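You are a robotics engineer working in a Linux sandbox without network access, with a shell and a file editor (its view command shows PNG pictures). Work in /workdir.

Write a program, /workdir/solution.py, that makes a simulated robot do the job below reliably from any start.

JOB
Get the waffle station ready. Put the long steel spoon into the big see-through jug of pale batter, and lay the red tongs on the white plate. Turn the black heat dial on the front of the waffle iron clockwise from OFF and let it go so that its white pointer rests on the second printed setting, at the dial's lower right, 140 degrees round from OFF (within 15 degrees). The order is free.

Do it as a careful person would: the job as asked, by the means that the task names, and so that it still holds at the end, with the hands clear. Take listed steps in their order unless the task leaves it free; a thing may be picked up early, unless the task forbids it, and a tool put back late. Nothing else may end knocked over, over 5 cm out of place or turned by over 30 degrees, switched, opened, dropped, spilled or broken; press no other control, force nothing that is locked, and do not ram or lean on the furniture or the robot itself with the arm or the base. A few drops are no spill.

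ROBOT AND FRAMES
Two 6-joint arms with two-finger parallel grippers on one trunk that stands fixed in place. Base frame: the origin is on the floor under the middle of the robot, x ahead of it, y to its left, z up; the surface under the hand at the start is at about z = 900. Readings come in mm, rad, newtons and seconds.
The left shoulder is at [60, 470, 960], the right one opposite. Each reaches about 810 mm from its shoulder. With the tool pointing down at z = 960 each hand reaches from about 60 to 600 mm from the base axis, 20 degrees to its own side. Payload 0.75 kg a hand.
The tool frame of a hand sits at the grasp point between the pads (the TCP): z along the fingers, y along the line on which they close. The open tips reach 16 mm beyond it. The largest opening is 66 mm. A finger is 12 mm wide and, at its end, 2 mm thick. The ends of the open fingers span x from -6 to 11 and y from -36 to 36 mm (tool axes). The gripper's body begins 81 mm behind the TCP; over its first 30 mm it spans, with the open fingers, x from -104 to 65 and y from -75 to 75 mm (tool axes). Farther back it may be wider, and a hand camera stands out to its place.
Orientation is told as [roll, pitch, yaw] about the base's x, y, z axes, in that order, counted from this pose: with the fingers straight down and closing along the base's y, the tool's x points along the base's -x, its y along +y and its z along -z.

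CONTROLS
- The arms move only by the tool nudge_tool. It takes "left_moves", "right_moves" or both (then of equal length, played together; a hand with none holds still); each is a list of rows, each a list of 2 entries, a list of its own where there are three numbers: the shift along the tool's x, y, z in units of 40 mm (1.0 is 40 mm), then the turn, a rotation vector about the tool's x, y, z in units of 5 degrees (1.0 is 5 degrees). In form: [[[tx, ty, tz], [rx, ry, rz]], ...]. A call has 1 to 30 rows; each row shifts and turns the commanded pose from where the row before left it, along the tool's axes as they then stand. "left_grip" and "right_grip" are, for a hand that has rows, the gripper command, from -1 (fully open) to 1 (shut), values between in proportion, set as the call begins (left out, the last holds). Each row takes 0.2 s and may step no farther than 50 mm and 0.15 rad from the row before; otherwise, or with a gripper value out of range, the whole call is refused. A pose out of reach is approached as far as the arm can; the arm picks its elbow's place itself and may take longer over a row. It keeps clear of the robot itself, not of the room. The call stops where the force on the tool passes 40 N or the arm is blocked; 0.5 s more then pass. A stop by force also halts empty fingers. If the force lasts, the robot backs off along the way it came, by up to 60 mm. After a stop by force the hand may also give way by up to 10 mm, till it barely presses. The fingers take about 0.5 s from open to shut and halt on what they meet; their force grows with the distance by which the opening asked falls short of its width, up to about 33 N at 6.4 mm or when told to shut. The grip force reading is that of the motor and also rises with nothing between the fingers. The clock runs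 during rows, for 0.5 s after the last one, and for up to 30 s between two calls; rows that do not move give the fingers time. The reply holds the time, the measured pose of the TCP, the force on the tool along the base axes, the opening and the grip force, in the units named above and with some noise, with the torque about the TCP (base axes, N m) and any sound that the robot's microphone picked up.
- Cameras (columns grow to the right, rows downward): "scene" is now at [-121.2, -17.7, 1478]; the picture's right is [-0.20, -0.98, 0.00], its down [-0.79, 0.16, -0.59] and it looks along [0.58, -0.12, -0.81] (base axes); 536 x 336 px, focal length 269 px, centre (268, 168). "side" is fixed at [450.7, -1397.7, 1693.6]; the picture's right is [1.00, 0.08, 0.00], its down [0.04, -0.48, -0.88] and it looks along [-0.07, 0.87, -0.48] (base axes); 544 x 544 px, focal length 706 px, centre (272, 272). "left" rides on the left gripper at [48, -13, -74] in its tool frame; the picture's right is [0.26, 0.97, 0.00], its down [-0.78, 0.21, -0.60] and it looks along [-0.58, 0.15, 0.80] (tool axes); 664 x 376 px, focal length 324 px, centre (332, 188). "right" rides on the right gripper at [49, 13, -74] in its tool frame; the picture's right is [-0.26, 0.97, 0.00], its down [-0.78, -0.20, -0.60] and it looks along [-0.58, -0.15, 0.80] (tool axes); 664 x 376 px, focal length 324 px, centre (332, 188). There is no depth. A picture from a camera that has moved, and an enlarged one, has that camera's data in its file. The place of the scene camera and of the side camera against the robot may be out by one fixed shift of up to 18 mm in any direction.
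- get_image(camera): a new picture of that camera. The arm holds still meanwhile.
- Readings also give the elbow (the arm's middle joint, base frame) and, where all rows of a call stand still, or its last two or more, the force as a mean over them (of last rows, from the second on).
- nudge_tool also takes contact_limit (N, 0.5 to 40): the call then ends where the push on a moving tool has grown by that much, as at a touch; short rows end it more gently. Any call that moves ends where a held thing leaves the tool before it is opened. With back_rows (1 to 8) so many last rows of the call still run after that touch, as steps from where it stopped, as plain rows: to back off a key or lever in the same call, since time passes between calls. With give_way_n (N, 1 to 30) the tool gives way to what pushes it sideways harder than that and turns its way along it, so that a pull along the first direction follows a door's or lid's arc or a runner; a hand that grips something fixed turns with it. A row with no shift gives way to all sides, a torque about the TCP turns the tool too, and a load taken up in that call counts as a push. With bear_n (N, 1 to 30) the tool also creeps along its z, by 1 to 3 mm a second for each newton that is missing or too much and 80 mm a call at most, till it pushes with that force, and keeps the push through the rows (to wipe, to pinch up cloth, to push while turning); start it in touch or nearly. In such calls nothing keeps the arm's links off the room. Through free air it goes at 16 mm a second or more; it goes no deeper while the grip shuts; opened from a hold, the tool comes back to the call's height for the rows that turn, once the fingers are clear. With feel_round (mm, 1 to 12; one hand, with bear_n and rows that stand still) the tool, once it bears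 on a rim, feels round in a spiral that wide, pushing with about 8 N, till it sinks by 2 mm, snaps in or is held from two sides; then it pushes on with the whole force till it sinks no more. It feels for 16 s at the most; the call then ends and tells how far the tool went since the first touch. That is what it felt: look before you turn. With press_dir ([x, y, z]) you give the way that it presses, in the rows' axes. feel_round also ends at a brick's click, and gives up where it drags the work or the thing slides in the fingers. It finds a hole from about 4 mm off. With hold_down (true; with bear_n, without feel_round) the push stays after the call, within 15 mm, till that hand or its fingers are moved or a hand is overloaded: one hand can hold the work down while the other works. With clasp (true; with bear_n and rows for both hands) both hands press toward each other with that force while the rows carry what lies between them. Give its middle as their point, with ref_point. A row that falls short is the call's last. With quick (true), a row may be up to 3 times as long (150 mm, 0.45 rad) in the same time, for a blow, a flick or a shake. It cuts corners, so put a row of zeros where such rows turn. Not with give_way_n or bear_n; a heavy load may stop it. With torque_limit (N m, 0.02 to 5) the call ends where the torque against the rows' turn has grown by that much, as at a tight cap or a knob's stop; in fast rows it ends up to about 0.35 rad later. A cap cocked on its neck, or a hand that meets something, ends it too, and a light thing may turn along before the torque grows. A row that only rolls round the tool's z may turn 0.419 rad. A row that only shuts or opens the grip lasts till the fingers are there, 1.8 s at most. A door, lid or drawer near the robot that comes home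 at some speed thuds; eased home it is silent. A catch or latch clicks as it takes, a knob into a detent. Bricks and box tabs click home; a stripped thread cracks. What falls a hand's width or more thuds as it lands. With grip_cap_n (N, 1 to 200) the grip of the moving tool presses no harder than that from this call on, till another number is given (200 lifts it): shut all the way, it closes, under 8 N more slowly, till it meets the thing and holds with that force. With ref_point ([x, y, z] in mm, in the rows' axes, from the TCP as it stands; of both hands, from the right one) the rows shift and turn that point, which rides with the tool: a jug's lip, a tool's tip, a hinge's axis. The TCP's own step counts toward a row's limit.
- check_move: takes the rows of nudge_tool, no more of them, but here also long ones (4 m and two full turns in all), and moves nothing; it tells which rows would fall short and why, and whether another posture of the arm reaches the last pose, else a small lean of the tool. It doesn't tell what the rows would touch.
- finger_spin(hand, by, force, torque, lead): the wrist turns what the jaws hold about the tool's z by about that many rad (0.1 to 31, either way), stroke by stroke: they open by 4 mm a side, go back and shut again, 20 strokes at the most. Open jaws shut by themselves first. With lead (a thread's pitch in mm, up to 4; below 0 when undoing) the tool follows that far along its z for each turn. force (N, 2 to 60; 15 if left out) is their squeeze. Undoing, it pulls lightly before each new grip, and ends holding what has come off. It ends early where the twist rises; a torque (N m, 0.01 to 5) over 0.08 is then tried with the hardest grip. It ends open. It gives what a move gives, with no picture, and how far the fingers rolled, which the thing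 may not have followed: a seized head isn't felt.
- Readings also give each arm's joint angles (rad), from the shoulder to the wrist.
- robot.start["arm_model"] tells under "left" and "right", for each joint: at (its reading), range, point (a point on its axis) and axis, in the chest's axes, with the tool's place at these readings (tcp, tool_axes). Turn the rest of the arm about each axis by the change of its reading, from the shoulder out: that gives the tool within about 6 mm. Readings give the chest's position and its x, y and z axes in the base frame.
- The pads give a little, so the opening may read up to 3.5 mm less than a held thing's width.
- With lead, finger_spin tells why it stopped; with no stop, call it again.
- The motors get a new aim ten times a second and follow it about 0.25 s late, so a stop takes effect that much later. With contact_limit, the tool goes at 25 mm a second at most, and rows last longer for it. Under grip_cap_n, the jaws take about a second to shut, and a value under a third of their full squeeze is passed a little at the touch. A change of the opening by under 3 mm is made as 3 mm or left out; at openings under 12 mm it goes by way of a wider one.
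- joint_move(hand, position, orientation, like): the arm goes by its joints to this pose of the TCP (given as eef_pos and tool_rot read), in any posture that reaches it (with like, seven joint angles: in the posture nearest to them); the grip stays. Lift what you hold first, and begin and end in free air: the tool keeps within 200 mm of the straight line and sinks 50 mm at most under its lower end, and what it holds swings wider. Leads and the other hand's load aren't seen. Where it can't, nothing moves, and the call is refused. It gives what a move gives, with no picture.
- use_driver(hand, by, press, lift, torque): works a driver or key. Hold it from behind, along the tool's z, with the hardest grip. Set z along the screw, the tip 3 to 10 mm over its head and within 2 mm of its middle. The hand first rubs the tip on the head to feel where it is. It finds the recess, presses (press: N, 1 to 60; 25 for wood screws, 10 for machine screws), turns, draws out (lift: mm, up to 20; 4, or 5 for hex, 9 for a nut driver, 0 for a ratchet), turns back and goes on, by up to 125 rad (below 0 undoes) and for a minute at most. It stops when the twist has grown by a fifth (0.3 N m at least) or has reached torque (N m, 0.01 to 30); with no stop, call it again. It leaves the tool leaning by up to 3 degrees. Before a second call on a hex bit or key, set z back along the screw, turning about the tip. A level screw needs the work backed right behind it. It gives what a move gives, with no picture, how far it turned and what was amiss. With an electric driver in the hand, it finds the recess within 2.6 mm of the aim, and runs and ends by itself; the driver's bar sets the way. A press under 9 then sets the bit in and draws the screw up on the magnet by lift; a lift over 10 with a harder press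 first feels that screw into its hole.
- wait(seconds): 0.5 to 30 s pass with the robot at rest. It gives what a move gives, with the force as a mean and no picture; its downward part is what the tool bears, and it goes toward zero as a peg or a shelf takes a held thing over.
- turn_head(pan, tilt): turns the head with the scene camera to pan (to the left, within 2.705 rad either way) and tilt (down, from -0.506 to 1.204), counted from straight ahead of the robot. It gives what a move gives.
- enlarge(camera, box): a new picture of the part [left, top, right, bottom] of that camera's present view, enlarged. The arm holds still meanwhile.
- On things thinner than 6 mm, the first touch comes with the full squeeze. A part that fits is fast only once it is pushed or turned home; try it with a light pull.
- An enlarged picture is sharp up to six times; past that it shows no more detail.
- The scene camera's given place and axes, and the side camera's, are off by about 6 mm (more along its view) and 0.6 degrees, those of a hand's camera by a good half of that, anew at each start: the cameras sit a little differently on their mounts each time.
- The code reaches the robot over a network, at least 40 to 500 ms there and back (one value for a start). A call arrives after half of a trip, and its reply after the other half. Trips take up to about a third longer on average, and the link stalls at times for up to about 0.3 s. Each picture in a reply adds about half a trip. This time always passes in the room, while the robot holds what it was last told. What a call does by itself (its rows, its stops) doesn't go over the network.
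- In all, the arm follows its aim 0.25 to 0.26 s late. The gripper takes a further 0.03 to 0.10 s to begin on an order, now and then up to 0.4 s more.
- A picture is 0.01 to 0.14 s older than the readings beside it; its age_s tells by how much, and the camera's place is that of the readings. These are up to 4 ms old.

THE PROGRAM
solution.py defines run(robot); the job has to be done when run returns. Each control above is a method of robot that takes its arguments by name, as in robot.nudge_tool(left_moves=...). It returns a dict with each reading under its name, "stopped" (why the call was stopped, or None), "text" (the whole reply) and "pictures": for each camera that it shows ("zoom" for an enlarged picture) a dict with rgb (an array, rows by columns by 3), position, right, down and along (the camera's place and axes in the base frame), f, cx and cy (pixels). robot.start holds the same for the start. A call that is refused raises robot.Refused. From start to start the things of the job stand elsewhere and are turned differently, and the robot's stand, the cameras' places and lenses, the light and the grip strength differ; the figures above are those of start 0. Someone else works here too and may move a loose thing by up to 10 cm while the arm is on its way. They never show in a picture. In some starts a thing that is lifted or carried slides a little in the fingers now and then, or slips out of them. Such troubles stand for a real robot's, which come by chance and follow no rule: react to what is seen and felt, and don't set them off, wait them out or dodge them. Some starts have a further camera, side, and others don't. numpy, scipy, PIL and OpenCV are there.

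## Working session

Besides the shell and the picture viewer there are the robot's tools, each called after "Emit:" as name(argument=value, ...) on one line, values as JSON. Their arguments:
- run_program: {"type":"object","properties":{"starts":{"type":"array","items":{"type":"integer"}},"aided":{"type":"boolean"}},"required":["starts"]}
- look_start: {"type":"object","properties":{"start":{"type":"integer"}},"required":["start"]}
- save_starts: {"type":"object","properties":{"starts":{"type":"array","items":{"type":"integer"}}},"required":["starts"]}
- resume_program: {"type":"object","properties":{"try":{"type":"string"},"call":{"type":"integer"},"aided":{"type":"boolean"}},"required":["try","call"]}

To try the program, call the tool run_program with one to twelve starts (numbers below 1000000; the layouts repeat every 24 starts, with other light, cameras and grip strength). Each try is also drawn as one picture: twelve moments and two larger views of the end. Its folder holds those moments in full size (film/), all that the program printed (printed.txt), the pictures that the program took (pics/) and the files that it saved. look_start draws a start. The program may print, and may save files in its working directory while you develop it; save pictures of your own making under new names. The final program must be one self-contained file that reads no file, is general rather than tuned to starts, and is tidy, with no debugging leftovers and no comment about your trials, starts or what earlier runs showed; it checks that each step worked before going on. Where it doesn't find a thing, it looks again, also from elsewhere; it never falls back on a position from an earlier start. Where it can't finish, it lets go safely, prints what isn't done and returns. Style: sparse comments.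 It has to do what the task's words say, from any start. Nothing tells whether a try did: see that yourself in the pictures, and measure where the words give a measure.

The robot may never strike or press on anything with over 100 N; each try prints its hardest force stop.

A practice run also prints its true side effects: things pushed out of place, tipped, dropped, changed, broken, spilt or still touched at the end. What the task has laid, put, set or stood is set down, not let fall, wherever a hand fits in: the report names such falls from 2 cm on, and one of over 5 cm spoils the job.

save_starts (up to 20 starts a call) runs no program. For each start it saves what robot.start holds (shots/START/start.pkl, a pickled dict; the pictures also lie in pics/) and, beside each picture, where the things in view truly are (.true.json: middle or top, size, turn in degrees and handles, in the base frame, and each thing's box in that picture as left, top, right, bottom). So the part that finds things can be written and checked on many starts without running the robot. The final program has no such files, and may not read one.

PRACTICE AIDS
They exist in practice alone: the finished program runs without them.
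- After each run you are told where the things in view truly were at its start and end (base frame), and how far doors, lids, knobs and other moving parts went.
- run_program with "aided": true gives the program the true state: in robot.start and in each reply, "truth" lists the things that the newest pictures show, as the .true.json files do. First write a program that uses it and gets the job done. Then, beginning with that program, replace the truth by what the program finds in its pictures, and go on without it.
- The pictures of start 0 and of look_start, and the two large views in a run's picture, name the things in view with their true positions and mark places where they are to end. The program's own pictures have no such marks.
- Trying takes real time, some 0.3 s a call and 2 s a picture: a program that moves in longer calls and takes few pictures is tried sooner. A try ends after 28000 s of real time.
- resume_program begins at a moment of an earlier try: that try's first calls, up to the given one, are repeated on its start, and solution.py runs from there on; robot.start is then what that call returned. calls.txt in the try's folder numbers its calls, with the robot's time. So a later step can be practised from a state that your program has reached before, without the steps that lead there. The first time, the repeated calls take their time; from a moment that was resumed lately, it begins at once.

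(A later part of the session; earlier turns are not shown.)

```bash
cd /workdir && cat build.sh && wc -l src/*.py solution.py && cat src/a_head.py src/dbg.py
```

```text
cd /workdir; cat src/a_head.py src/dbg.py src/b_see.py src/c_arm.py src/d_job.py > solution.py; python3 -c "import solution"
   166 src/a_head.py
   459 src/b_see.py
   200 src/c_arm.py
   462 src/d_job.py
    35 src/dbg.py
    27 src/x1.py
    26 src/x2.py
    30 src/x3.py
    49 src/x4.py
    18 src/x5.py
    17 src/x6.py
    20 src/x_com.py
    38 src/x_fric.py
    70 src/x_lib.py
    26 src/x_spoon.py
  1322 solution.py
  2965 total
"""Waffle station: spoon into the batter jug, tongs onto the plate, heat dial to its second setting.

Lengths are in mm and angles in rad. A pose is a 4 x 4 matrix in the base frame.
"""
import itertools
from collections import Counter, namedtuple
from contextlib import suppress

import cv2
import numpy as np
from numpy.linalg import inv, norm
from scipy.optimize import least_squares
from scipy.spatial.transform import Rotation

DEG = np.pi / 180
X, Y, Z = np.eye(3)
DOWN = np.diag([-1.0, 1.0, -1.0])
COUNTER, COUNTER_EDGE = 900.0, 200.0

# The things, in their own frames.
SPOON_PROFILE = np.array([  # along, half width, height
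    [-94, 0, 2], [-92, 4, 2], [-86, 6, 2], [-65, 6, 2], [-50, 5.3, 4], [-30, 4.5, 7.5], [0, 3.5, 12],
    [25, 2.8, 15], [32, 3, 15], [38, 11, 15], [48, 17.5, 14], [62, 19.5, 12], [76, 17, 11], [88, 10, 11],
    [94, 0, 11]])
TONGS_SLEEVE, TONGS_BLADE, TONGS_BALANCE = (-109, 35), (79, 135), 6
PLATE_RADIUS, PLATE_HEIGHT = 99.3, 19
JUG_FOOT, JUG_MOUTH, JUG_HEIGHT, JUG_HANDLE, JUG_FLOOR, BATTER = 42.5, 53.3, 144, 88, 6, 62
PANEL_WORDS = [  # text, right of the dial, above it, width, height
    ("OFF", 0, 32.3, 15.2, 6.0), ("160", 29.3, 11.0, 14.5, 6.8), ("190", 20.0, -24.7, 14.7, 6.8),
    ("220", -15.7, -27.9, 15.0, 6.8), ("HEAT", 80.7, -28.9, 25.0, 6.8), ("READY", 118.9, -28.9, 30.4, 6.8),
    ("WAFFLE", 77.1, 8.9, 23.9, 4.7), ("BAKER", 101.3, 8.9, 19.9, 4.7), ("DONE", 202.6, 22.5, 24.7, 6.6),
    ("HOT", 177.7, -26.9, 25.0, 8.8), ("PLATES", 216.8, -26.9, 45.7, 8.8)]
DIAL_HEIGHT, RING_RADIUS, RING_FRONT, FIN_HOLD, FIN_FRONT = 64, 19.4, 5, 17.3, 21.2
POINTER = (1.2, 14.6)
DIAL_GOAL = 140 * DEG

# What the arms keep clear of: boxes (low, high) and a radius by which their sides are rounded out.
SOLIDS = {
    "spoon": [((-95, -15, 0), (95, 15, 18), 5)],
    "tongs": [((-145, -30, 0), (135, 30, 30), 5)],
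    "plate": [((0, 0, 0), (0, 0, PLATE_HEIGHT), PLATE_RADIUS)],
    "jug": [((0, 0, 0), (0, 0, JUG_HEIGHT), JUG_HANDLE)],
    "dial": [((0, -272, -64), (400, 50, 48), 0),  # the iron's body
             ((50, -210, 0), (400, 15, 216), 0),  # its lid
             ((-25, -165, 111), (60, -35, 171), 0),  # the lid's handle
             ((55, 570, -64), (400, 900, 450), 0),  # the blender
             ((150, -900, -64), (400, 900, 900), 0)]}  # what stands along the wall

# The hand, in the tool frame.
TIP = np.array([3.0, 0.0, 16.0])
FINGER_OUTLINE = np.array([[14.3, 45.2, -14], [8.0, 32.7, 16], [-1.9, 32.4, 15.3], [-11.9, 35.05, -14]])
HAND_BOXES = [((-25, -45, -81), (31, 45, -50)), ((-25, -75, -104), (25, 75, -81)),
              ((25, -30, -95), (65, 30, -72)), ((-108, -22, -140), (-25, 22, -95)),
              ((-30, -30, -220), (30, 30, -104))]
FINGER_BOX = ((-6, -36, -20), (11, 36, 16))
FULL_GAP, EMPTY_GAP = 66.0, 0.5
STILL = [[0, 0, 0], [0, 0, 0]]

# The arm. Its joints are: swing, lean, elbow, forearm roll, wrist bend, hand roll.
SHOULDER = np.array([60.0, 470.0, 960.0])
UPPER_ARM, FOREARM, WRIST, FOREARM_RADIUS = 305.9, 300.0, 199.7, 35
JOINT_LOW = np.array([-2.95, -1.5, 0.15, -2.95, 0.15, -2.95])
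JOINT_HIGH = np.array([2.95, 1.4, 2.6, 2.95, 2.18, 2.95])
JOINT_COMFORT = np.array([0.2, 0.2, 0.3, 0.2, 0.15, 0.15])
JOINT_PLAY = np.array([0.3, 2.45, 1.0, 0.2, 0.35, 0.2]) * DEG  # with the wrist 500 mm out


class Trouble(Exception):
    """A step did not work out."""


# ---------------------------------------------------------------- geometry

def turn(vector):
    return Rotation.from_rotvec(vector).as_matrix()


def pose(place=(0, 0, 0), axes=np.eye(3)):
    """One pose, or a stack of them."""
    result = np.zeros(np.broadcast_shapes(np.shape(place)[:-1], np.shape(axes)[:-2]) + (4, 4))
    result[..., :3, :3], result[..., :3, 3], result[..., 3, 3] = axes, place, 1
    return result


def lying(x, y, yaw=0.0, z=COUNTER):
    return pose([x, y, z], turn(yaw * Z))


def at(frame, points):
    points = np.asarray(points, float)
    if points.ndim == 1:
        return frame[..., :3, :3] @ points + frame[..., :3, 3]
    return points @ np.swapaxes(frame[..., :3, :3], -1, -2) + frame[..., None, :3, 3]


def shifted(frame, shift):
    return pose(shift) @ frame


def swung(angle, point):
    return pose(point, turn(angle * Y)) @ pose(-point)


def turn_of(frame):
    return Rotation.from_matrix(frame[..., :3, :3]).as_rotvec()


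def apart(a, b):
    return norm((a - b)[..., :3, 3], axis=-1)


def unit(vector):
    return vector / norm(vector, axis=-1, keepdims=True)


def grid(*ranges):
    return np.stack(np.meshgrid(*ranges, indexing="ij"), -1).reshape(-1, len(ranges))


def box_points(low, high):
    return grid(*(np.linspace(a, b, int((b - a) // 60) + 2) for a, b in zip(low, high)))


def circle(centres, radius, height, angles):
    offsets = np.stack(np.broadcast_arrays(radius * np.cos(angles), radius * np.sin(angles), height), -1)
    return centres[:, None] + offsets


def distance(points, solids):
    """How far each point is from the nearest solid; below zero inside one."""
    nearest = np.full(points.shape[:-1], np.inf)
    for frame, low, high, radius in solids:
        local = at(inv(frame), points)
        x, y, z = np.moveaxis(np.maximum(low - local, local - high), -1, 0)
        nearest = np.minimum(nearest, beyond_corner(beyond_corner(x, y) - radius, z))
    return nearest


def beyond_corner(a, b):
    return np.hypot(np.maximum(a, 0), np.maximum(b, 0)) + np.minimum(np.maximum(a, b), 0)


def best_of(score, options):
    values = np.concatenate([score(options[i:i + 2000]) for i in range(0, len(options), 2000)])
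    return options[np.argmax(values)], values.max()


def climb(score, start, steps, rounds=3):
    """Pattern search with shrinking steps."""
    pattern = grid(*[np.array([0, -1, 1, -2, 2]) * step for step in steps])
    for k in range(rounds):
        start, value = best_of(score, start + pattern * 0.5 ** k)
    return start, value


def adjust(score, frame, shifts, turns=(), rounds=3):
    """The best pose near a given one, searched in steps of these shifts and turns (base axes)."""
    steps = np.array([np.r_[shift, 0, 0, 0] for shift in shifts] + [np.r_[0, 0, 0, spin] for spin in turns])

    def moved(amounts):
        twist = amounts @ steps
        return pose(frame[:3, 3] + twist[..., :3], turn(twist[..., 3:]) @ frame[:3, :3])

    return moved(climb(lambda p: score(moved(p)), np.zeros(len(steps)), np.ones(len(steps)), rounds)[0])


np.set_printoptions(precision=1, suppress=True, linewidth=220)
QUIET=False
def DBG(*a):
    if not QUIET: print(*[(f'{x:.2f}' if isinstance(x,(float,np.floating)) else (f'{x[:3,3]}{turn_of(x)/DEG}' if getattr(x,'shape',0)==(4,4) else x)) for x in a])
import pickle
def SAVE(tag,*a):
    import os
    k=0
    while os.path.exists(f'{tag}{k}.pkl'): k+=1
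    pickle.dump([dict(rgb=np.uint8(x.rgb),position=x.origin,right=x.axes[0],down=x.axes[1],along=x.axes[2],f=x.f,cx=x.centre[0]+.5,cy=x.centre[1]+.5) if hasattr(x,'hidden') else x for x in a],open(f'{tag}{k}.pkl','wb'))
def END(): print(' '*3000+'.')
import atexit
OPT={}
ONLY=['tongs','dial','spoon']
def LOOK(st,arm):
    if arm.load:
        r=st.robot.r.get_image(camera=arm.name); t={t['name']:t for t in r.get('truth',[])}.get(arm.load,{})
        F=shifted(arm.tool,-arm.offset)@inv(arm.grip)
        DBG(' look',arm.load,F[:3,3],t.get('centre'),t.get('size'))
        v=View(r['pictures'][arm.name]); v.origin+=arm.tool[:3,:3]@arm.camera_shift
        SAVE('hand_'+arm.load,v,arm.tool,arm.grip,arm.gap)
        if arm.load=='spoon' and F[2,3]>1080: SAVE('held',st.zoom(F[:3,3],190),F,st.where['jug'],arm.grip)
class WRAP:
    def __init__(s,r): s.r=r; s.start=r.start; s.Refused=r.Refused; s.n=0
    def __getattr__(s,k):
        def f(**a):
            o=getattr(s.r,k)(**a); s.n+=1
            if k=='nudge_tool':
                h='left' if 'left_moves' in a else 'right'
                t={t['name']:t for t in o.get('truth',[])}
                DBG(f'     #{s.n} t{o["time"]}',h[0],len(a[h+'_moves']),{k[-5:]:round(float(v),2) for k,v in a.items() if not isinstance(v,list)},np.array(o[h+'_eef_pos']),'F',np.array(o[h+'_wrist_force']).round(),'gap',o[h+'_finger_gap'],o[h+'_gripper_force'],str(o['stopped'] or '')[:70],t.get('waffle heat dial',{}).get('now',''),*[l[:150] for l in o['text'].split('\n') if not l.startswith(('left_','right_','chest','head','time','left joints','right joints','stopped'))])
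            return o
        return f
```

```bash
cd /workdir && cat src/d_job.py | head -500
```

```text
# ---------------------------------------------------------------- the job

TILES = [(x, y) for y in (0, 340, -340) for x in (340, 570)]
FREE_PLACES = np.array([lying(*p) for p in grid([300, 350, 400], range(-400, 501, 50), np.arange(0, 360, 45) * DEG)])
TONGS_RAISED = 14
PINCH = TIP - 3.5 * Z
TRIES = 6
TASKS = {"tongs": "tongs on the plate", "dial": "dial on its second setting", "spoon": "spoon in the jug"}

# How a thing is fitted from close by and in the hand, how far it may swing there, the height for the last look,
# the opening to come down with, the squeeze, and the widest hold that counts.
Handling = namedtuple("Handling", "fit held swings hover opening squeeze widest")
HANDLING = {"tongs": Handling(fit_tongs, held_tongs, np.arange(-80, 81, 2) * DEG, 48, FULL_GAP, 200, 24),
            "spoon": Handling(fit_spoon, held_spoon, np.arange(-20, 91, 2) * DEG, 36, 32, 22, 15)}


def grip_on(along, tilt, flipped, height, cant=0):
    """The tool's pose on a lying thing, in its frame: the fingers close across it and point ahead by tilt."""
    axes = turn(cant * DEG * X) @ turn(-tilt * DEG * Y) @ turn(flipped * np.pi * Z) @ DOWN
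    return pose([along, 0, height], axes) @ pose(-TIP)


# Ways to hold each thing: the pose, what speaks against it, and whether the thing can go to its goal so.
GRIPS = {
    "tongs": [(grip_on(TONGS_BALANCE + off, tilt, flipped, 4 + abs(cant) / 2.5, cant),
               abs(tilt) / 150 + abs(off) / 110 + abs(cant) / 40, cant == 0 and abs(off) < 30)
              for off in (0, 22, -25, -55, -85) for tilt in (0, -15, 15, -30, 30) for cant in (0, -15, 15)
              for flipped in (0, 1)],
    "spoon": [(grip_on(-24, 33, flipped, 2), 0.25 * (1 - flipped), True) for flipped in (0, 1)]
             + [(grip_on(along, tilt, flipped, height, cant), abs(tilt) / 150 + abs(cant) / 70, False)
                for along, height, cant in ((-10, 1, 0), (8, 7, -22), (8, 7, 22))
                for tilt in (0, -25, 25) for flipped in (0, 1)]}


def lookout(tool):
    """The pose from which the hand's camera overlooks a place of work."""
    return shifted(tool @ pose([70, 0, -50]), 60 * Z)


def upright_spoon(tip, lean):
    """The spoon with its bowl's tip at a point and its handle leaning toward x."""
    return pose(tip, turn((90 + lean) * DEG * Y) @ turn(np.pi * X)) @ pose(-SPOON_PROFILE[-1])


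SPOON_IN_JUG = upright_spoon([-23, 0, JUG_FLOOR], 23)
SPOON_LIFT = inv(SPOON_IN_JUG) @ upright_spoon([0, 0, JUG_HEIGHT + 35], 0)


def dial_grip(dial, yaw, pitch, angle):
    """The tool's pose with the fingertips on the dial's fin when that stands at the angle."""
    ahead = turn(yaw * DEG * Z) @ turn(pitch * DEG * Y) @ X
    across = unit(np.cross(about(X, angle) @ Z, ahead))
    axes = np.stack(np.broadcast_arrays(np.cross(across, ahead), across, ahead), -1)
    return dial @ pose(-FIN_HOLD * X, axes) @ pose(-PINCH)


class Scene:
    """What the head camera knows of the things."""

    def __init__(self, robot):
        self.robot = robot
        self.cameras = {name: View(picture) for name, picture in robot.start["pictures"].items()}
        self.where, self.seen, self.tiles = {}, set(), {}
        self.pan, self.pointer, self.spoon_in_jug = None, None, False

    def turn_head(self, pan):
        if pan != self.pan:
            self.robot.turn_head(pan=pan, tilt=0.8)
            self.cameras["scene"] = View(self.robot.get_image(camera="scene")["pictures"]["scene"])
            self.pan, self.tiles = pan, {}

    def zoom(self, point, radius, camera="scene"):
        view = self.cameras[camera]
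        middle, half = view.pixels(point), radius * view.f / ((point - view.origin) @ view.axes[2])
        size = np.array(view.hidden.shape[::-1])
        if half < 0 or np.any(middle < 0) or np.any(middle > size):
            return None
        box = np.clip([middle - [half, 0.63 * half], middle + [half, 0.63 * half]], 0, size)
        return View(self.robot.enlarge(camera=camera, box=box.astype(int).ravel().tolist())["pictures"]["zoom"])

    def on_plate(self, place, radius=PLATE_RADIUS):
        return "plate" in self.where and norm(place[:2] - self.where["plate"][:2, 3]) < radius

    def spot(self, name, place, camera="scene", span=50, share=1.0):
        """Look closely for a thing at a place; at least that share of it should be in view."""
        kind = KINDS[name]
        place = np.r_[place[:2], kind.height + TONGS_RAISED * (name in HANDLING and self.on_plate(place))]
        view = self.zoom(place + kind.middle, kind.radius, camera)
        frame, quality = kind.find(view, place, span) if view else (None, 0)
        DBG(' spot' if share == 1 else ' stays', name, place, quality, frame)
        if quality < share * kind.least:
            return False
        self.seen.add(name)
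        if name == "dial":
            self.pointer = read_dial(view, frame)
            self.where[name] = pose(view.level(frame, place[2], 0 * Z)[:3, 3])
        else:
            self.where[name] = view.level(frame, place[2], kind.middle)
        if name == "jug":
            DBG(' shaft', shaft_in_jug(view, self.where[name]))
            self.spoon_in_jug = shaft_in_jug(view, self.where[name]) > 0.45
        return True

    def search(self, name, camera="scene"):
        """Look over the counter part by part, then closely at the likeliest places."""
        kind, likely = KINDS[name], []
        for x, y in TILES:
            if (camera, x, y) not in self.tiles:
                self.tiles[camera, x, y] = self.zoom(np.array([x, y, COUNTER + 30]), 290, camera)
            view = self.tiles[camera, x, y]
            frame, quality = kind.find(view, np.array([x, y, kind.height]), 190) if view else (None, 0)
            if quality > 0.5 * kind.least:
                likely.append((quality, view.level(frame, kind.height, kind.middle)[:3, 3]))
            if quality > kind.least + 0.15:
                break
        likely.sort(key=lambda entry: -entry[0])
        return any(self.spot(name, place, camera) for _, place in likely[:2])

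    def locate(self, name):
        self.turn_head(0.0)
        if name in self.where and self.spot(name, self.where[name][:3, 3]):
            return
        for pan in (0.0, 0.45, -0.45):
            self.turn_head(pan)
            if self.search(name):
                return
        if "side" in self.cameras:
            self.search(name, "side")

    def survey(self):
        self.seen, self.tiles, self.pointer, self.spoon_in_jug = set(), {}, None, False
        for name in KINDS:
            if name != "spoon" or not self.spoon_in_jug:
                self.locate(name)
        self.turn_head(0.0)

    def need(self, *names):
        for name in names:
            if name not in self.seen:
                raise Trouble(f"the {name} cannot be seen")

    def stays(self, name):
        """Whether a thing still stands where it did. The hand may hide a part of it."""
        before = self.where[name]
        if not self.spot(name, before[:3, 3], span=120, share=0.6):
            raise Trouble(f"the {name} can no longer be seen")
        return apart(before, self.where[name]) < 10

    def solids(self, *left_out):
        found = [] if "counter" in left_out else [(np.eye(4), (0, -2000, 0), (2000, 2000, COUNTER), 0)]
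        for name, frame in self.where.items():
            if name not in left_out:
                found += [(frame, *solid) for solid in SOLIDS[name]]
        return found

    def room_for(self, name, frames, *left_out):
        points = at(frames, OUTLINES[name])
        free = distance(points, self.solids(name, "counter", *left_out))
        return np.minimum(np.minimum(free, points[..., 0] - COUNTER_EDGE + 20).min(-1) / 40, 1)


class Station(Scene):
    def __init__(self, robot):
        super().__init__(robot)
        self.arms = [Arm(robot, "left"), Arm(robot, "right")]
        self.tongs_laid = False
        self.way, self.failures = None, Counter()

    # ---- planning

    def ease(self, arm, name, grip, frames):
        tools, solids = frames @ grip, self.solids(name)
        return np.minimum(arm.ease(tools, solids), arm.ease(lookout(tools), solids))

    def goals(self, name):
        if name == "tongs":
            return self.where["plate"] @ pose(TONGS_RAISED * Z, about(Z, np.arange(0, 360, 15) * DEG))
        return self.where["jug"] @ pose(axes=about(Z, np.arange(-90, 91, 10) * DEG)) @ SPOON_IN_JUG

    def rate_goals(self, arm, name, grip, start):
        goals = self.goals(name)
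        if name == "tongs":
            value = np.minimum(self.ease(arm, name, grip, goals), self.room_for(name, goals, "plate"))
        else:
            solids = self.solids(name, "jug")
            value = np.minimum(arm.ease(goals @ grip, solids), arm.ease(goals @ SPOON_LIFT @ grip, solids))
        joints = arm.solve(goals @ grip)
        return value - 0.02 * np.abs(joints - arm.solve(start)).sum(-1) - 0.08 * np.abs(joints[:, 3])

    def best_goal(self, arm):
        values = self.rate_goals(arm, arm.load, arm.grip, arm.tool)
        if values.max() < -0.5:
            raise Trouble(f"the goal of the {arm.load} is out of reach with this hold")
        return self.goals(arm.load)[np.argmax(values)]

    def plan(self, name):
        """Arm, grip, the pose to bring the thing to, and whether that is a goal or a handier place on the way."""
        here = self.where[name]
        ways = [(arm, grip, cost + 0.12 * self.failures[arm, id(grip)], final)
                for arm in self.arms for grip, cost, final in GRIPS[name]]
        picks = np.array([[self.ease(arm, name, grip, here) - cost] for arm, grip, cost, _ in ways])
        puts = np.array([self.rate_goals(arm, name, grip, here @ grip) - (cost if final else 9)
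                         for arm, grip, cost, final in ways])

        def best(ends, frames):
            both = np.minimum(picks, ends)
            way, index = np.unravel_index(np.argmax(both + 0.2 * (picks + ends)), both.shape)
            DBG(' plan', name, ways[way][0].name, way % len(GRIPS[name]), both[way, index], picks[way, 0], frames[index])
            return both[way, index], (*ways[way][:2], frames[index])

        value, direct = best(puts, self.goals(name))
        if value < 0.4:
            stops = np.array([self.ease(arm, name, grip, FREE_PLACES) - cost for arm, grip, cost, _ in ways])
            onward = np.minimum(np.minimum(stops, puts.max(1, keepdims=True)).max(0), self.room_for(name, FREE_PLACES))
            other, detour = best(np.minimum(stops, onward - apart(FREE_PLACES, here) / 3000), FREE_PLACES)
            if other > max(value + 0.15, -0.2):
                return (*detour, False)
        if value < -0.2:
            raise Trouble(f"no hand gets at the {name}")
        return (*direct, True)

    def plan_stroke(self, arms):
        """The best way to turn the dial toward its goal in one stroke."""
        solids, strokes = self.solids(), []
        for arm, pitch, yaw, flip, share in itertools.product(
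                arms, (24, 29, 34, 40), range(-30, 31, 5), (0, np.pi), (1, 0.5, 0.35)):
            angles = np.linspace(self.pointer, self.pointer + share * (DIAL_GOAL - self.pointer), 8) + flip
            tools = dial_grip(self.where["dial"], yaw, pitch, angles)
            if np.abs(np.diff(arm.solve(shifted(tools, arm.offset)), axis=0)).max() < 1:
                value = arm.ease(tools, solids).min() - pitch / 60 - abs(yaw) / 70 - 0.2 * (share < 1) + 0.1 * share
                strokes.append((value - 0.2 * self.failures[arm, "dial"], arm, yaw, pitch, angles))
        DBG(' stroke', *[(s[0], s[1].name, s[2], s[3], s[4][[0, -1]] / DEG) for s in [max(strokes, key=lambda stroke: stroke[0])]][0])
        return max(strokes, key=lambda stroke: stroke[0])[1:]

    # ---- handling

    def go(self, arm, tool):
        arm.travel(shifted(tool, arm.offset), self.solids(arm.load))

    def sight(self, arm, name, span, *heading):
        """Find a thing with the hand's camera, which tells how far that arm's readings are off there."""
        kind, known, view = KINDS[name], self.where[name], arm.view()
        frame, quality = kind.find(view, known[:3, 3] + arm.offset, span, *heading)
        DBG(' sight', name, quality, frame, None if frame is None else (frame - known)[:3, 3])
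        if quality < kind.least_near:
            raise Trouble(f"the hand's camera does not find the {name}")
        arm.offset = ((frame if name == "dial" else view.level(frame, known[2, 3], kind.middle)) - known)[:3, 3]
        return frame

    def pick_up(self, arm, name, grip):
        how, known, self.way = HANDLING[name], self.where[name], (arm, id(grip))
        self.go(arm, lookout(known @ grip))
        frame = self.sight(arm, name, 60, turn_of(known)[2])
        arm.reach(pose(known[:3, 3] + arm.offset + how.hover * Z, frame[:3, :3]) @ grip, (8, 8, 10))
        view = arm.view()
        frame, quality, share = how.fit(view, frame, 0)
        DBG(' near', frame, quality, share)
        if quality < 0.55 or share < 0.08:
            raise Trouble(f"the {name} cannot be seen under the hand")
        tool = view.level(frame, known[2, 3], at(grip, TIP) + KINDS[name].middle) @ grip
        if how.opening < FULL_GAP:
            arm.open_to(how.opening)
        try:
            arm.reach(shifted(tool, (how.hover - 18) * Z), (4, 4, 9))
            if arm.touch(tool, -Z, 24) > 20:
                raise Trouble("something is in the fingers' way")
            arm.shut(how.squeeze, how.widest)
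            arm.load, arm.grip = name, grip
        finally:
            if not arm.load:
                arm.open_to(how.opening)
            arm.back_off(75 * Z)

    def swing(self, arm):
        """How far the load has swung in the fingers, as the head camera sees it."""
        how, frame = HANDLING[arm.load], shifted(arm.tool, -arm.offset) @ inv(arm.grip)
        view = self.zoom(frame[:3, 3], 230)
        return fit_swing(view, frame, at(arm.grip, PINCH), how.held, how.swings) if view else 0

    def set_down(self, arm, goal):
        """Lower the load from just above a place till it rests, and let it go."""
        name = arm.load
        if abs(arm.touch(shifted(goal @ arm.grip, arm.offset), -Z, 30)) > 30:
            raise Trouble(f"the {name} did not come to rest")
        self.where[name] = goal
        for gap in np.linspace(arm.gap, HANDLING[name].opening, 4)[1:]:
            arm.open_to(gap)
        arm.back_off(75 * Z)

    def hover(self, arm, goal, height=22):
        arm.reach(shifted(goal @ arm.grip, arm.offset + height * Z), (6, 6, 10), 15)

    def lay_aside(self, arm, place=None):
        if place is None:
            values = np.minimum(self.ease(arm, arm.load, arm.grip, FREE_PLACES), self.room_for(arm.load, FREE_PLACES))
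            place = FREE_PLACES[np.argmax(values - apart(FREE_PLACES, arm.tool) / 2000)]
        self.go(arm, shifted(place @ arm.grip, 110 * Z))
        self.hover(arm, place)
        self.set_down(arm, place)

    def move_tongs(self):
        self.need("tongs", "plate")
        arm, grip, goal, final = self.plan("tongs")
        self.tongs_laid = False
        self.pick_up(arm, "tongs", grip)
        if not final:
            return self.lay_aside(arm, goal)
        for _ in range(4):
            goal = self.best_goal(arm)
            self.go(arm, lookout(goal @ grip))
            if not self.stays("plate"):
                continue
            with suppress(Trouble):
                self.sight(arm, "plate", 90)
            if abs(self.swing(arm)) > 20 * DEG:
                raise Trouble("the tongs have swung in the fingers")
            self.hover(arm, goal, 80)
            self.hover(arm, goal)
            if self.stays("plate"):
                self.set_down(arm, goal)
                self.tongs_laid = True
                return
        raise Trouble("the plate keeps moving")

    def offset_at_jug(self, arm, tool):
        """The arm's offset over the jug, taken with the empty hand, or None."""
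        joints = arm.solve(tool if tool[2, 0] > 0 else tool @ pose(axes=turn(np.pi * Z)))
        self.go(arm, shifted(arm.forward(np.clip(joints, JOINT_LOW + 0.1, JOINT_HIGH - 0.1)), -40 * Z))
        offset = None
        with suppress(Trouble):
            self.sight(arm, "jug", 60)
            offset = arm.offset
        if not self.stays("jug"):
            raise Trouble("the jug has been moved")
        return offset

    def move_spoon(self):
        self.need("spoon", "jug")
        arm, grip, goal, final = self.plan("spoon")
        offset = self.offset_at_jug(arm, goal @ SPOON_LIFT @ grip) if final else None
        self.pick_up(arm, "spoon", grip)
        if not final:
            return self.lay_aside(arm, goal)
        if offset is not None:
            arm.offset = offset
        for _ in range(4):
            goal = self.best_goal(arm)
            over = goal @ SPOON_LIFT @ grip
            self.go(arm, over)
            arm.reach(shifted(over, arm.offset), 4)
            swing = self.swing(arm)
            arm.grip = grip = swung(-swing, at(grip, PINCH)) @ grip
            if swing or not self.stays("jug"):
                continue
            try:
                self.hover(arm, goal)
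                if abs(arm.touch(shifted(goal @ grip, arm.offset), -Z, 16)) < 26 and self.stays("jug"):
                    arm.open_to(24)
                    self.where["spoon"] = goal
                    return arm.back_off(50 * (Z - arm.tool[:3, 2]))
            finally:
                if arm.load:
                    arm.reach(shifted(over, arm.offset), 20, 12)
        raise Trouble("the spoon does not go into the jug")

    def close_in(self, arm, dial, grip):
        """Bring the fingers round the dial's fin by sight; tells where the dial then is."""
        for short, within, opening in ((40, 20, 32), (22, 4, None), (12, 3.5, 20)):
            for _ in range(3):
                arm.move(arm.line(dial @ grip @ pose(-short * Z)), 6)
                dial = fit_knob(arm.view(), dial, self.pointer)
                if dial is None:
                    raise Trouble("the dial cannot be seen between the fingers")
                miss = at(inv(dial @ grip) @ arm.tool, PINCH + short * Z) - PINCH
                DBG('   on fin', short, miss, dial[:3, 3])
                if norm(miss) < within:
                    break
            if opening:
                arm.open_to(opening)
        arm.move(arm.line(dial @ grip), 5)
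        DBG('   on fin', 0, at(inv(dial @ grip) @ arm.tool, PINCH) - PINCH, dial[:3, 3])
        return dial

    def turn_dial(self):
        self.need("dial")
        if self.pointer is None:
            raise Trouble("the dial's pointer cannot be read")
        arm, yaw, pitch, angles = self.plan_stroke(self.arms)
        self.way = arm, "dial"
        self.go(arm, dial_grip(self.where["dial"], yaw, pitch, angles[0]) @ pose(-80 * Z, turn(14 * DEG * Y)))
        dial = self.sight(arm, "dial", 50)
        arm, yaw, pitch, angles = self.plan_stroke([arm])
        arm.travel(dial_grip(dial, yaw, pitch, angles[0]) @ pose(-60 * Z), self.solids())
        try:
            tools = dial_grip(self.close_in(arm, dial, dial_grip(np.eye(4), yaw, pitch, angles[0])), yaw, pitch, angles)
            arm.shut(10, 17)
            arm.roll(turn_of(inv(tools[0]) @ tools[-1])[2] + turn_of(inv(arm.tool) @ tools[0])[2], PINCH)
            DBG('   turn err', arm.tool[:3, 3] - tools[-1][:3, 3], turn_of(inv(tools[-1]) @ arm.tool) / DEG)
            arm.back_off(-5 * arm.tool[:3, 2])  # else the fingertips drag the dial as they open
        finally:
            arm.open_to(max(arm.gap, 22))
            arm.back_off(-60 * arm.tool[:3, 2])

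    def clear(self):
        """Lay down what is still held and bring the open hands out of the way."""
        self.way = None
        for arm in self.arms:
            if arm.load:
                self.lay_aside(arm)
            if apart(arm.tool, arm.rest) > 40:
                arm.travel(arm.rest, self.solids())
            if arm.gap < FULL_GAP - 3:
                arm.open_to(FULL_GAP)
            arm.offset = np.zeros(3)

    def let_go(self):
        """The last resort: lower a load where it is."""
        for arm in self.arms:
            if arm.load:
                arm.touch(shifted(arm.tool, (COUNTER - arm.tool[2, 3]) * Z), -Z, 0)
                arm.open_to(FULL_GAP)
                arm.back_off(75 * Z)

    def undone(self):
        done = {"tongs": self.tongs_laid and "tongs" in self.seen and self.on_plate(self.where["tongs"][:3, 3], 45),
                "dial": self.pointer is not None and abs(self.pointer - DIAL_GOAL) < 9 * DEG,
                "spoon": self.spoon_in_jug}
        order = ["tongs", "dial", "spoon"]
        if {"dial", "plate", "tongs"} <= self.seen:
            front = shifted(self.where["dial"], -150 * X)
            if apart(self.where["plate"], front) < apart(self.where["tongs"], front):
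                order = ["dial", "tongs", "spoon"]
        return [name for name in order if not done[name] and name in ONLY]


def run(robot):
    try:
        run_(robot)
    except Exception:
        import traceback; print(traceback.format_exc()); END()
def run_(robot):
    station = Station(WRAP(robot))
    steps = {"tongs": station.move_tongs, "dial": station.turn_dial, "spoon": station.move_spoon}
    tries = Counter()
    for _ in range(len(steps) * TRIES + 4):
        try:
            station.clear()
            station.survey()
            todo = [name for name in station.undone() if tries[name] < TRIES]
            if not todo:
                break
            name = min(todo, key=lambda step: tries[step] // 3)
            tries[name] += 1
            steps[name]()
        except (Trouble, robot.Refused) as trouble:
            print("Trouble:", trouble)
            station.failures[station.way] += 1
    with suppress(Trouble, robot.Refused):
        station.let_go()
    for name in station.undone():
        print("Not done:", TASKS[name])
    END()
```

```bash
cd /workdir && cat src/c_arm.py; cat ed.py sum.sh log.sh
```

```text
# ---------------------------------------------------------------- moving

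HAND_POINTS = np.vstack([box_points(*box) for box in HAND_BOXES])
FINGER_POINTS = box_points(*FINGER_BOX)
OUTLINES = {name: box_points(*SOLIDS[name][0][:2]) for name in ("tongs", "spoon")}


def about(axis, angles):
    return turn(np.multiply.outer(angles, axis))


class Arm:
    """One arm. Its readings are off from what the head camera sees by about `offset`."""

    def __init__(self, robot, name):
        self.robot, self.name = robot, name
        side = 1 if name == "left" else -1
        self.shoulder = SHOULDER * [1, side, 1]
        self.rest = pose([240, 560 * side, 1170], DOWN)
        self.offset, self.slack = np.zeros(3), 0
        self.load, self.grip = None, None
        self.note(robot.start)
        self.camera_shift, self.camera_trust = np.zeros(3), 0.5
        self.calibrate(robot.start["pictures"][name])

    def note(self, reply):
        axes = Rotation.from_euler("xyz", reply[self.name + "_tool_rot"]).as_matrix() @ DOWN
        self.tool = pose(reply[self.name + "_eef_pos"], axes)
        self.joints = self.solve(self.tool)
        self.gap = reply[self.name + "_finger_gap"]

    def calibrate(self, picture):
        shift, trust = camera_offset(View(picture), self.tool)
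        DBG('camera', self.name, shift, trust)
        if trust > self.camera_trust:
            self.camera_shift, self.camera_trust = shift, trust

    def view(self):
        picture = self.robot.get_image(camera=self.name)["pictures"][self.name]
        if self.camera_trust < 0.8 and self.gap > FULL_GAP - 1:
            self.calibrate(picture)
        view = View(picture, 4 * DEG)
        view.origin += self.tool[:3, :3] @ self.camera_shift
        hide_fingers(view, self.tool, self.gap)
        return view

    def wrist(self, tool):
        return at(tool, -WRIST * Z) - self.shoulder

    def solve(self, tool):
        wrist = self.wrist(tool)
        cosine = (norm(wrist, axis=-1) ** 2 - UPPER_ARM ** 2 - FOREARM ** 2) / (2 * UPPER_ARM * FOREARM)
        swing, elbow = np.arctan2(wrist[..., 1], wrist[..., 0]), np.arccos(np.clip(cosine, -1, 1))
        lean = (np.arctan2(norm(wrist[..., :2], axis=-1), wrist[..., 2])
                - np.arctan2(FOREARM * np.sin(elbow), UPPER_ARM + FOREARM * np.cos(elbow)))
        hand = about(Y, -lean - elbow) @ about(Z, -swing) @ tool[..., :3, :3]
        return np.stack([swing, lean, elbow, np.arctan2(hand[..., 1, 2], hand[..., 0, 2]),
                         np.arccos(np.clip(hand[..., 2, 2], -1, 1)),
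                         np.arctan2(hand[..., 2, 1], -hand[..., 2, 0])], -1)

    def forearm(self, joints):
        swing, lean, elbow = joints.T[:3]
        upper = pose(self.shoulder, about(Z, swing) @ about(Y, lean))
        return upper @ pose(UPPER_ARM * Z, about(Y, elbow)) @ pose(FOREARM * Z)

    def forward(self, joints):
        roll, bend, spin = joints.T[3:]
        return self.forearm(joints) @ pose(axes=about(Z, roll) @ about(Y, bend) @ about(Z, spin)) @ pose(WRIST * Z)

    def clearance(self, joints, solids, points=HAND_POINTS):
        hand = distance(at(self.forward(joints), points) - self.offset, solids)
        forearm = distance(at(self.forearm(joints), -np.outer(np.arange(0, 301, 60), Z)) - self.offset, solids)
        return np.minimum(hand.min(-1), forearm.min(-1) - FOREARM_RADIUS)

    def ease(self, tools, solids):
        """For poses as the head camera has them: 1 where reach and room are ample, 0 or less where they fail."""
        tools = shifted(tools, self.offset)
        joints = self.solve(tools)
        ranges = (np.minimum(joints - JOINT_LOW, JOINT_HIGH - joints) / JOINT_COMFORT).min(-1)
        stretch = (UPPER_ARM + FOREARM - 10 - norm(self.wrist(tools), axis=-1)) / 35
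        return np.minimum(np.min([ranges, stretch, (self.clearance(joints, solids) - 5) / 30], 0), 1)

    def send(self, rows, **options):
        reply = self.robot.nudge_tool(**{self.name + "_moves": rows}, **options)
        self.note(reply)
        if reply["stopped"]:
            self.slack = 0
        if self.load and self.gap < EMPTY_GAP:
            lost, self.load = self.load, None
            raise Trouble(f"the {lost} slipped out of the fingers")
        return reply["stopped"]

    def move(self, path, stride=30):
        """Go through joint positions. Friction gives each joint some play, which is taken up before each leg."""
        aims, slack = [self.joints - self.slack], self.slack
        for start, end in zip([self.joints, *path], path):
            play = JOINT_PLAY * [1, norm(self.wrist(self.forward(end))[:2]) / 500, 1, 1, 1, 1]
            slack = slack + np.minimum(np.abs(end - start) / (0.3 * DEG), 1) * ((end < start) * play - slack)
            aims += [start - slack, end - slack]
        rows = []
        for start, end in zip(aims, aims[1:]):
            for count in itertools.count(1):
                tools = self.forward(np.linspace(start, end, count + 1))
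                steps = inv(tools[:-1]) @ tools[1:]
                if norm(steps[:, :3, 3], axis=1).max() < stride and norm(turn_of(steps), axis=1).max() < 0.13:
                    break
            rows += np.stack([steps[:, :3, 3] / 40, turn_of(steps) / (5 * DEG)], 1).tolist()
        for first in range(0, len(rows), 30):
            stopped = self.send(rows[first:first + 30])
            if stopped:
                raise Trouble(f"the {self.name} arm was stopped: {stopped}")
        self.slack = slack + np.clip((self.joints - path[-1]) / 2, -0.2 * DEG, 0.2 * DEG)

    def line(self, goal, leeway=0.08):
        count = int(apart(goal, self.tool) // 40) + 1
        share = np.arange(1, count + 1)[:, None] / count
        step = inv(self.tool) @ goal
        path = self.solve(self.tool @ pose(share * step[:3, 3], turn(share * turn_of(step))))
        if np.any(path < JOINT_LOW - leeway) or np.any(path > JOINT_HIGH + leeway):
            raise Trouble(f"the {self.name} arm does not reach there")
        return path

    def reach(self, goal, within, stride=20):
        """A straight move, repeated till the readings agree within so much along x, y and z."""
        for _ in range(4):
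            self.move(self.line(goal), stride)
            DBG('   reach err', self.tool[:3, 3] - goal[:3, 3], turn_of(inv(goal) @ self.tool) / DEG)
            if norm((goal - self.tool)[:3, 3] / within) < 1:
                break

    def touch(self, expected, way, beyond):
        """Creep on till the tool rests on something; tells how far short of the expected pose it ends."""
        short = (expected - self.tool)[:3, 3] @ way
        for count in range(60):
            self.send([STILL] * 4, bear_n=5, press_dir=(way @ self.tool[:3, :3]).tolist())
            before, short = short, (expected - self.tool)[:3, 3] @ way
            if short < -beyond or count and before - short < 1:
                break
        self.slack = 0
        DBG('   touch', (self.tool - expected)[:3, 3])
        return short

    def travel(self, goal, solids):
        """A long move, drawn up and in as far as the things on the way demand."""
        ends = np.array([self.tool, goal])
        wrists = self.wrist(ends)
        points = np.vstack([HAND_POINTS, FINGER_POINTS])
        if self.load:
            points = np.vstack([points, at(inv(self.grip), OUTLINES[self.load])])
        toward_start = (self.tool - goal)[:3, 3] * [1, 1, 0]
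        detours, routes = [[]] + [[shifted(goal, share * toward_start)] for share in (0.4, 0.7, 1)], []
        for height, radius in itertools.product((0, 290, 350, 410, 470), (600, 480, 400, 320)):
            up = np.maximum(wrists[:, 2:], height)
            out = np.minimum(norm(wrists[:, :2], axis=1, keepdims=True), radius)
            out = np.minimum(out, np.sqrt(np.maximum(595 ** 2 - up ** 2, 100 ** 2)))
            via = shifted(ends, np.c_[unit(wrists[:, :2]) * out, up] - wrists)
            detours += [via[:1], via[1:], via]
        for middle in detours:
            path = self.solve(np.array([self.tool, *middle, goal]))
            path[1:-1] = np.clip(path[1:-1], JOINT_LOW, JOINT_HIGH)
            dense = np.vstack([np.linspace(a, b, int(np.abs(a - b).max() / 0.1) + 6) for a, b in zip(path, path[1:])])
            tips = self.forward(dense)[:, :3, 3]
            room = self.clearance(dense, solids, points)
            gone = np.r_[0, np.cumsum(norm(np.diff(tips, axis=0), axis=1))]
            wanted = np.minimum(50, np.minimum(room[0] + 0.2 * gone, room[-1] + 0.1 * (gone[-1] - gone)))
            overhang = max(0, COUNTER_EDGE + 100 - tips[:, 0].min()) if self.load else 0
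            cost = 30 * (wanted - room).max() + 4 * overhang + gone[-1] + 10 * len(middle)
            routes.append((cost + 20 * np.abs(np.diff(path, axis=0)).sum(), room.min(), path[1:]))
        _, room, path = min(routes, key=lambda route: route[0])
        DBG('  travel', self.name, room, self.forward(path)[:, :3, 3].round().tolist())
        self.move(path, 30 if self.load else 40)

    def back_off(self, shift):
        self.move(self.line(shifted(self.tool, shift), 0.2), 12)

    def roll(self, angle, pivot):
        """Roll the tool about a line through the pivot. A stop by force eases the strain, so it goes on."""
        goal = self.joints[5] + angle
        for _ in range(3):
            angle = goal - self.joints[5]
            count = int(abs(angle) / 0.12) + 1
            aim = self.solve(self.tool @ pose(pivot, turn(angle * Z)) @ pose(-pivot))
            if not self.send([[[0, 0, 0], [0, 0, angle / count / (5 * DEG)]]] * count, ref_point=pivot.tolist()):
                self.slack += self.joints - aim
                return
            if self.gap < EMPTY_GAP:
                return

    def open_to(self, gap):
        self.load = None
        self.send([STILL] * 2, **{self.name + "_grip": 1 - 2 * min(gap, FULL_GAP) / FULL_GAP})

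    def shut(self, force, widest):
        for _ in range(3):
            if not self.send([STILL] * 6, grip_cap_n=force, **{self.name + "_grip": 1}):
                break
        if not EMPTY_GAP < self.gap < widest:
            raise Trouble("the fingers found no proper hold")


A,B,C,D,G=('/workdir/src/'+n for n in ('a_head.py','b_see.py','c_arm.py','d_job.py','dbg.py'))
def sub(f,a,b,n=1):
    s=open(f).read(); assert s.count(a)>=1,(f,a); open(f,'w').write(s.replace(a,b) if n==0 else s.replace(a,b,n))
cd /workdir; p=${2:-$(ls runs | tail -1 | cut -c1-3)}
for d in runs/${p}_*; do echo -n "== ${d#runs/}: "; grep -v '^[. ]*$' $d/printed.txt | grep -E "${1:-Trouble|Not done|touch|turn err|on fin|sight|stopped|heard|Error|near}" | sed -e 's/  */ /g' -e 's/\[ /[/g' -e 's/ \]/]/g' -e 's/sight \([a-z]* [0-9.]*\) .*/\1/' -e 's/near \[[^]]*\]\[[^]]*\] \([0-9.]*\).*/n \1/' -e 's/\(plan.*\) \[.*/\1/' -e 's/touch \[[^ ]* [^ ]* \([^]]*\)\]/T\1/' -e 's/\(spot\|stays\) \([a-z]*\) \[[^]]*\] \([-0-9.]*\).*/\2 \3/' | cut -c1-170 | tr '\n' ';'; echo; done
cd /workdir; d=${1:-$(ls -d runs/* | tail -1)}; echo $d; grep -v '^[. ]*$' $d/printed.txt | grep -v -e ' spot' -e '^camera' | sed -e 's/  */ /g' -e 's/\[ /[/g' -e 's/ \]/]/g' | cut -c1-${2:-150}
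```

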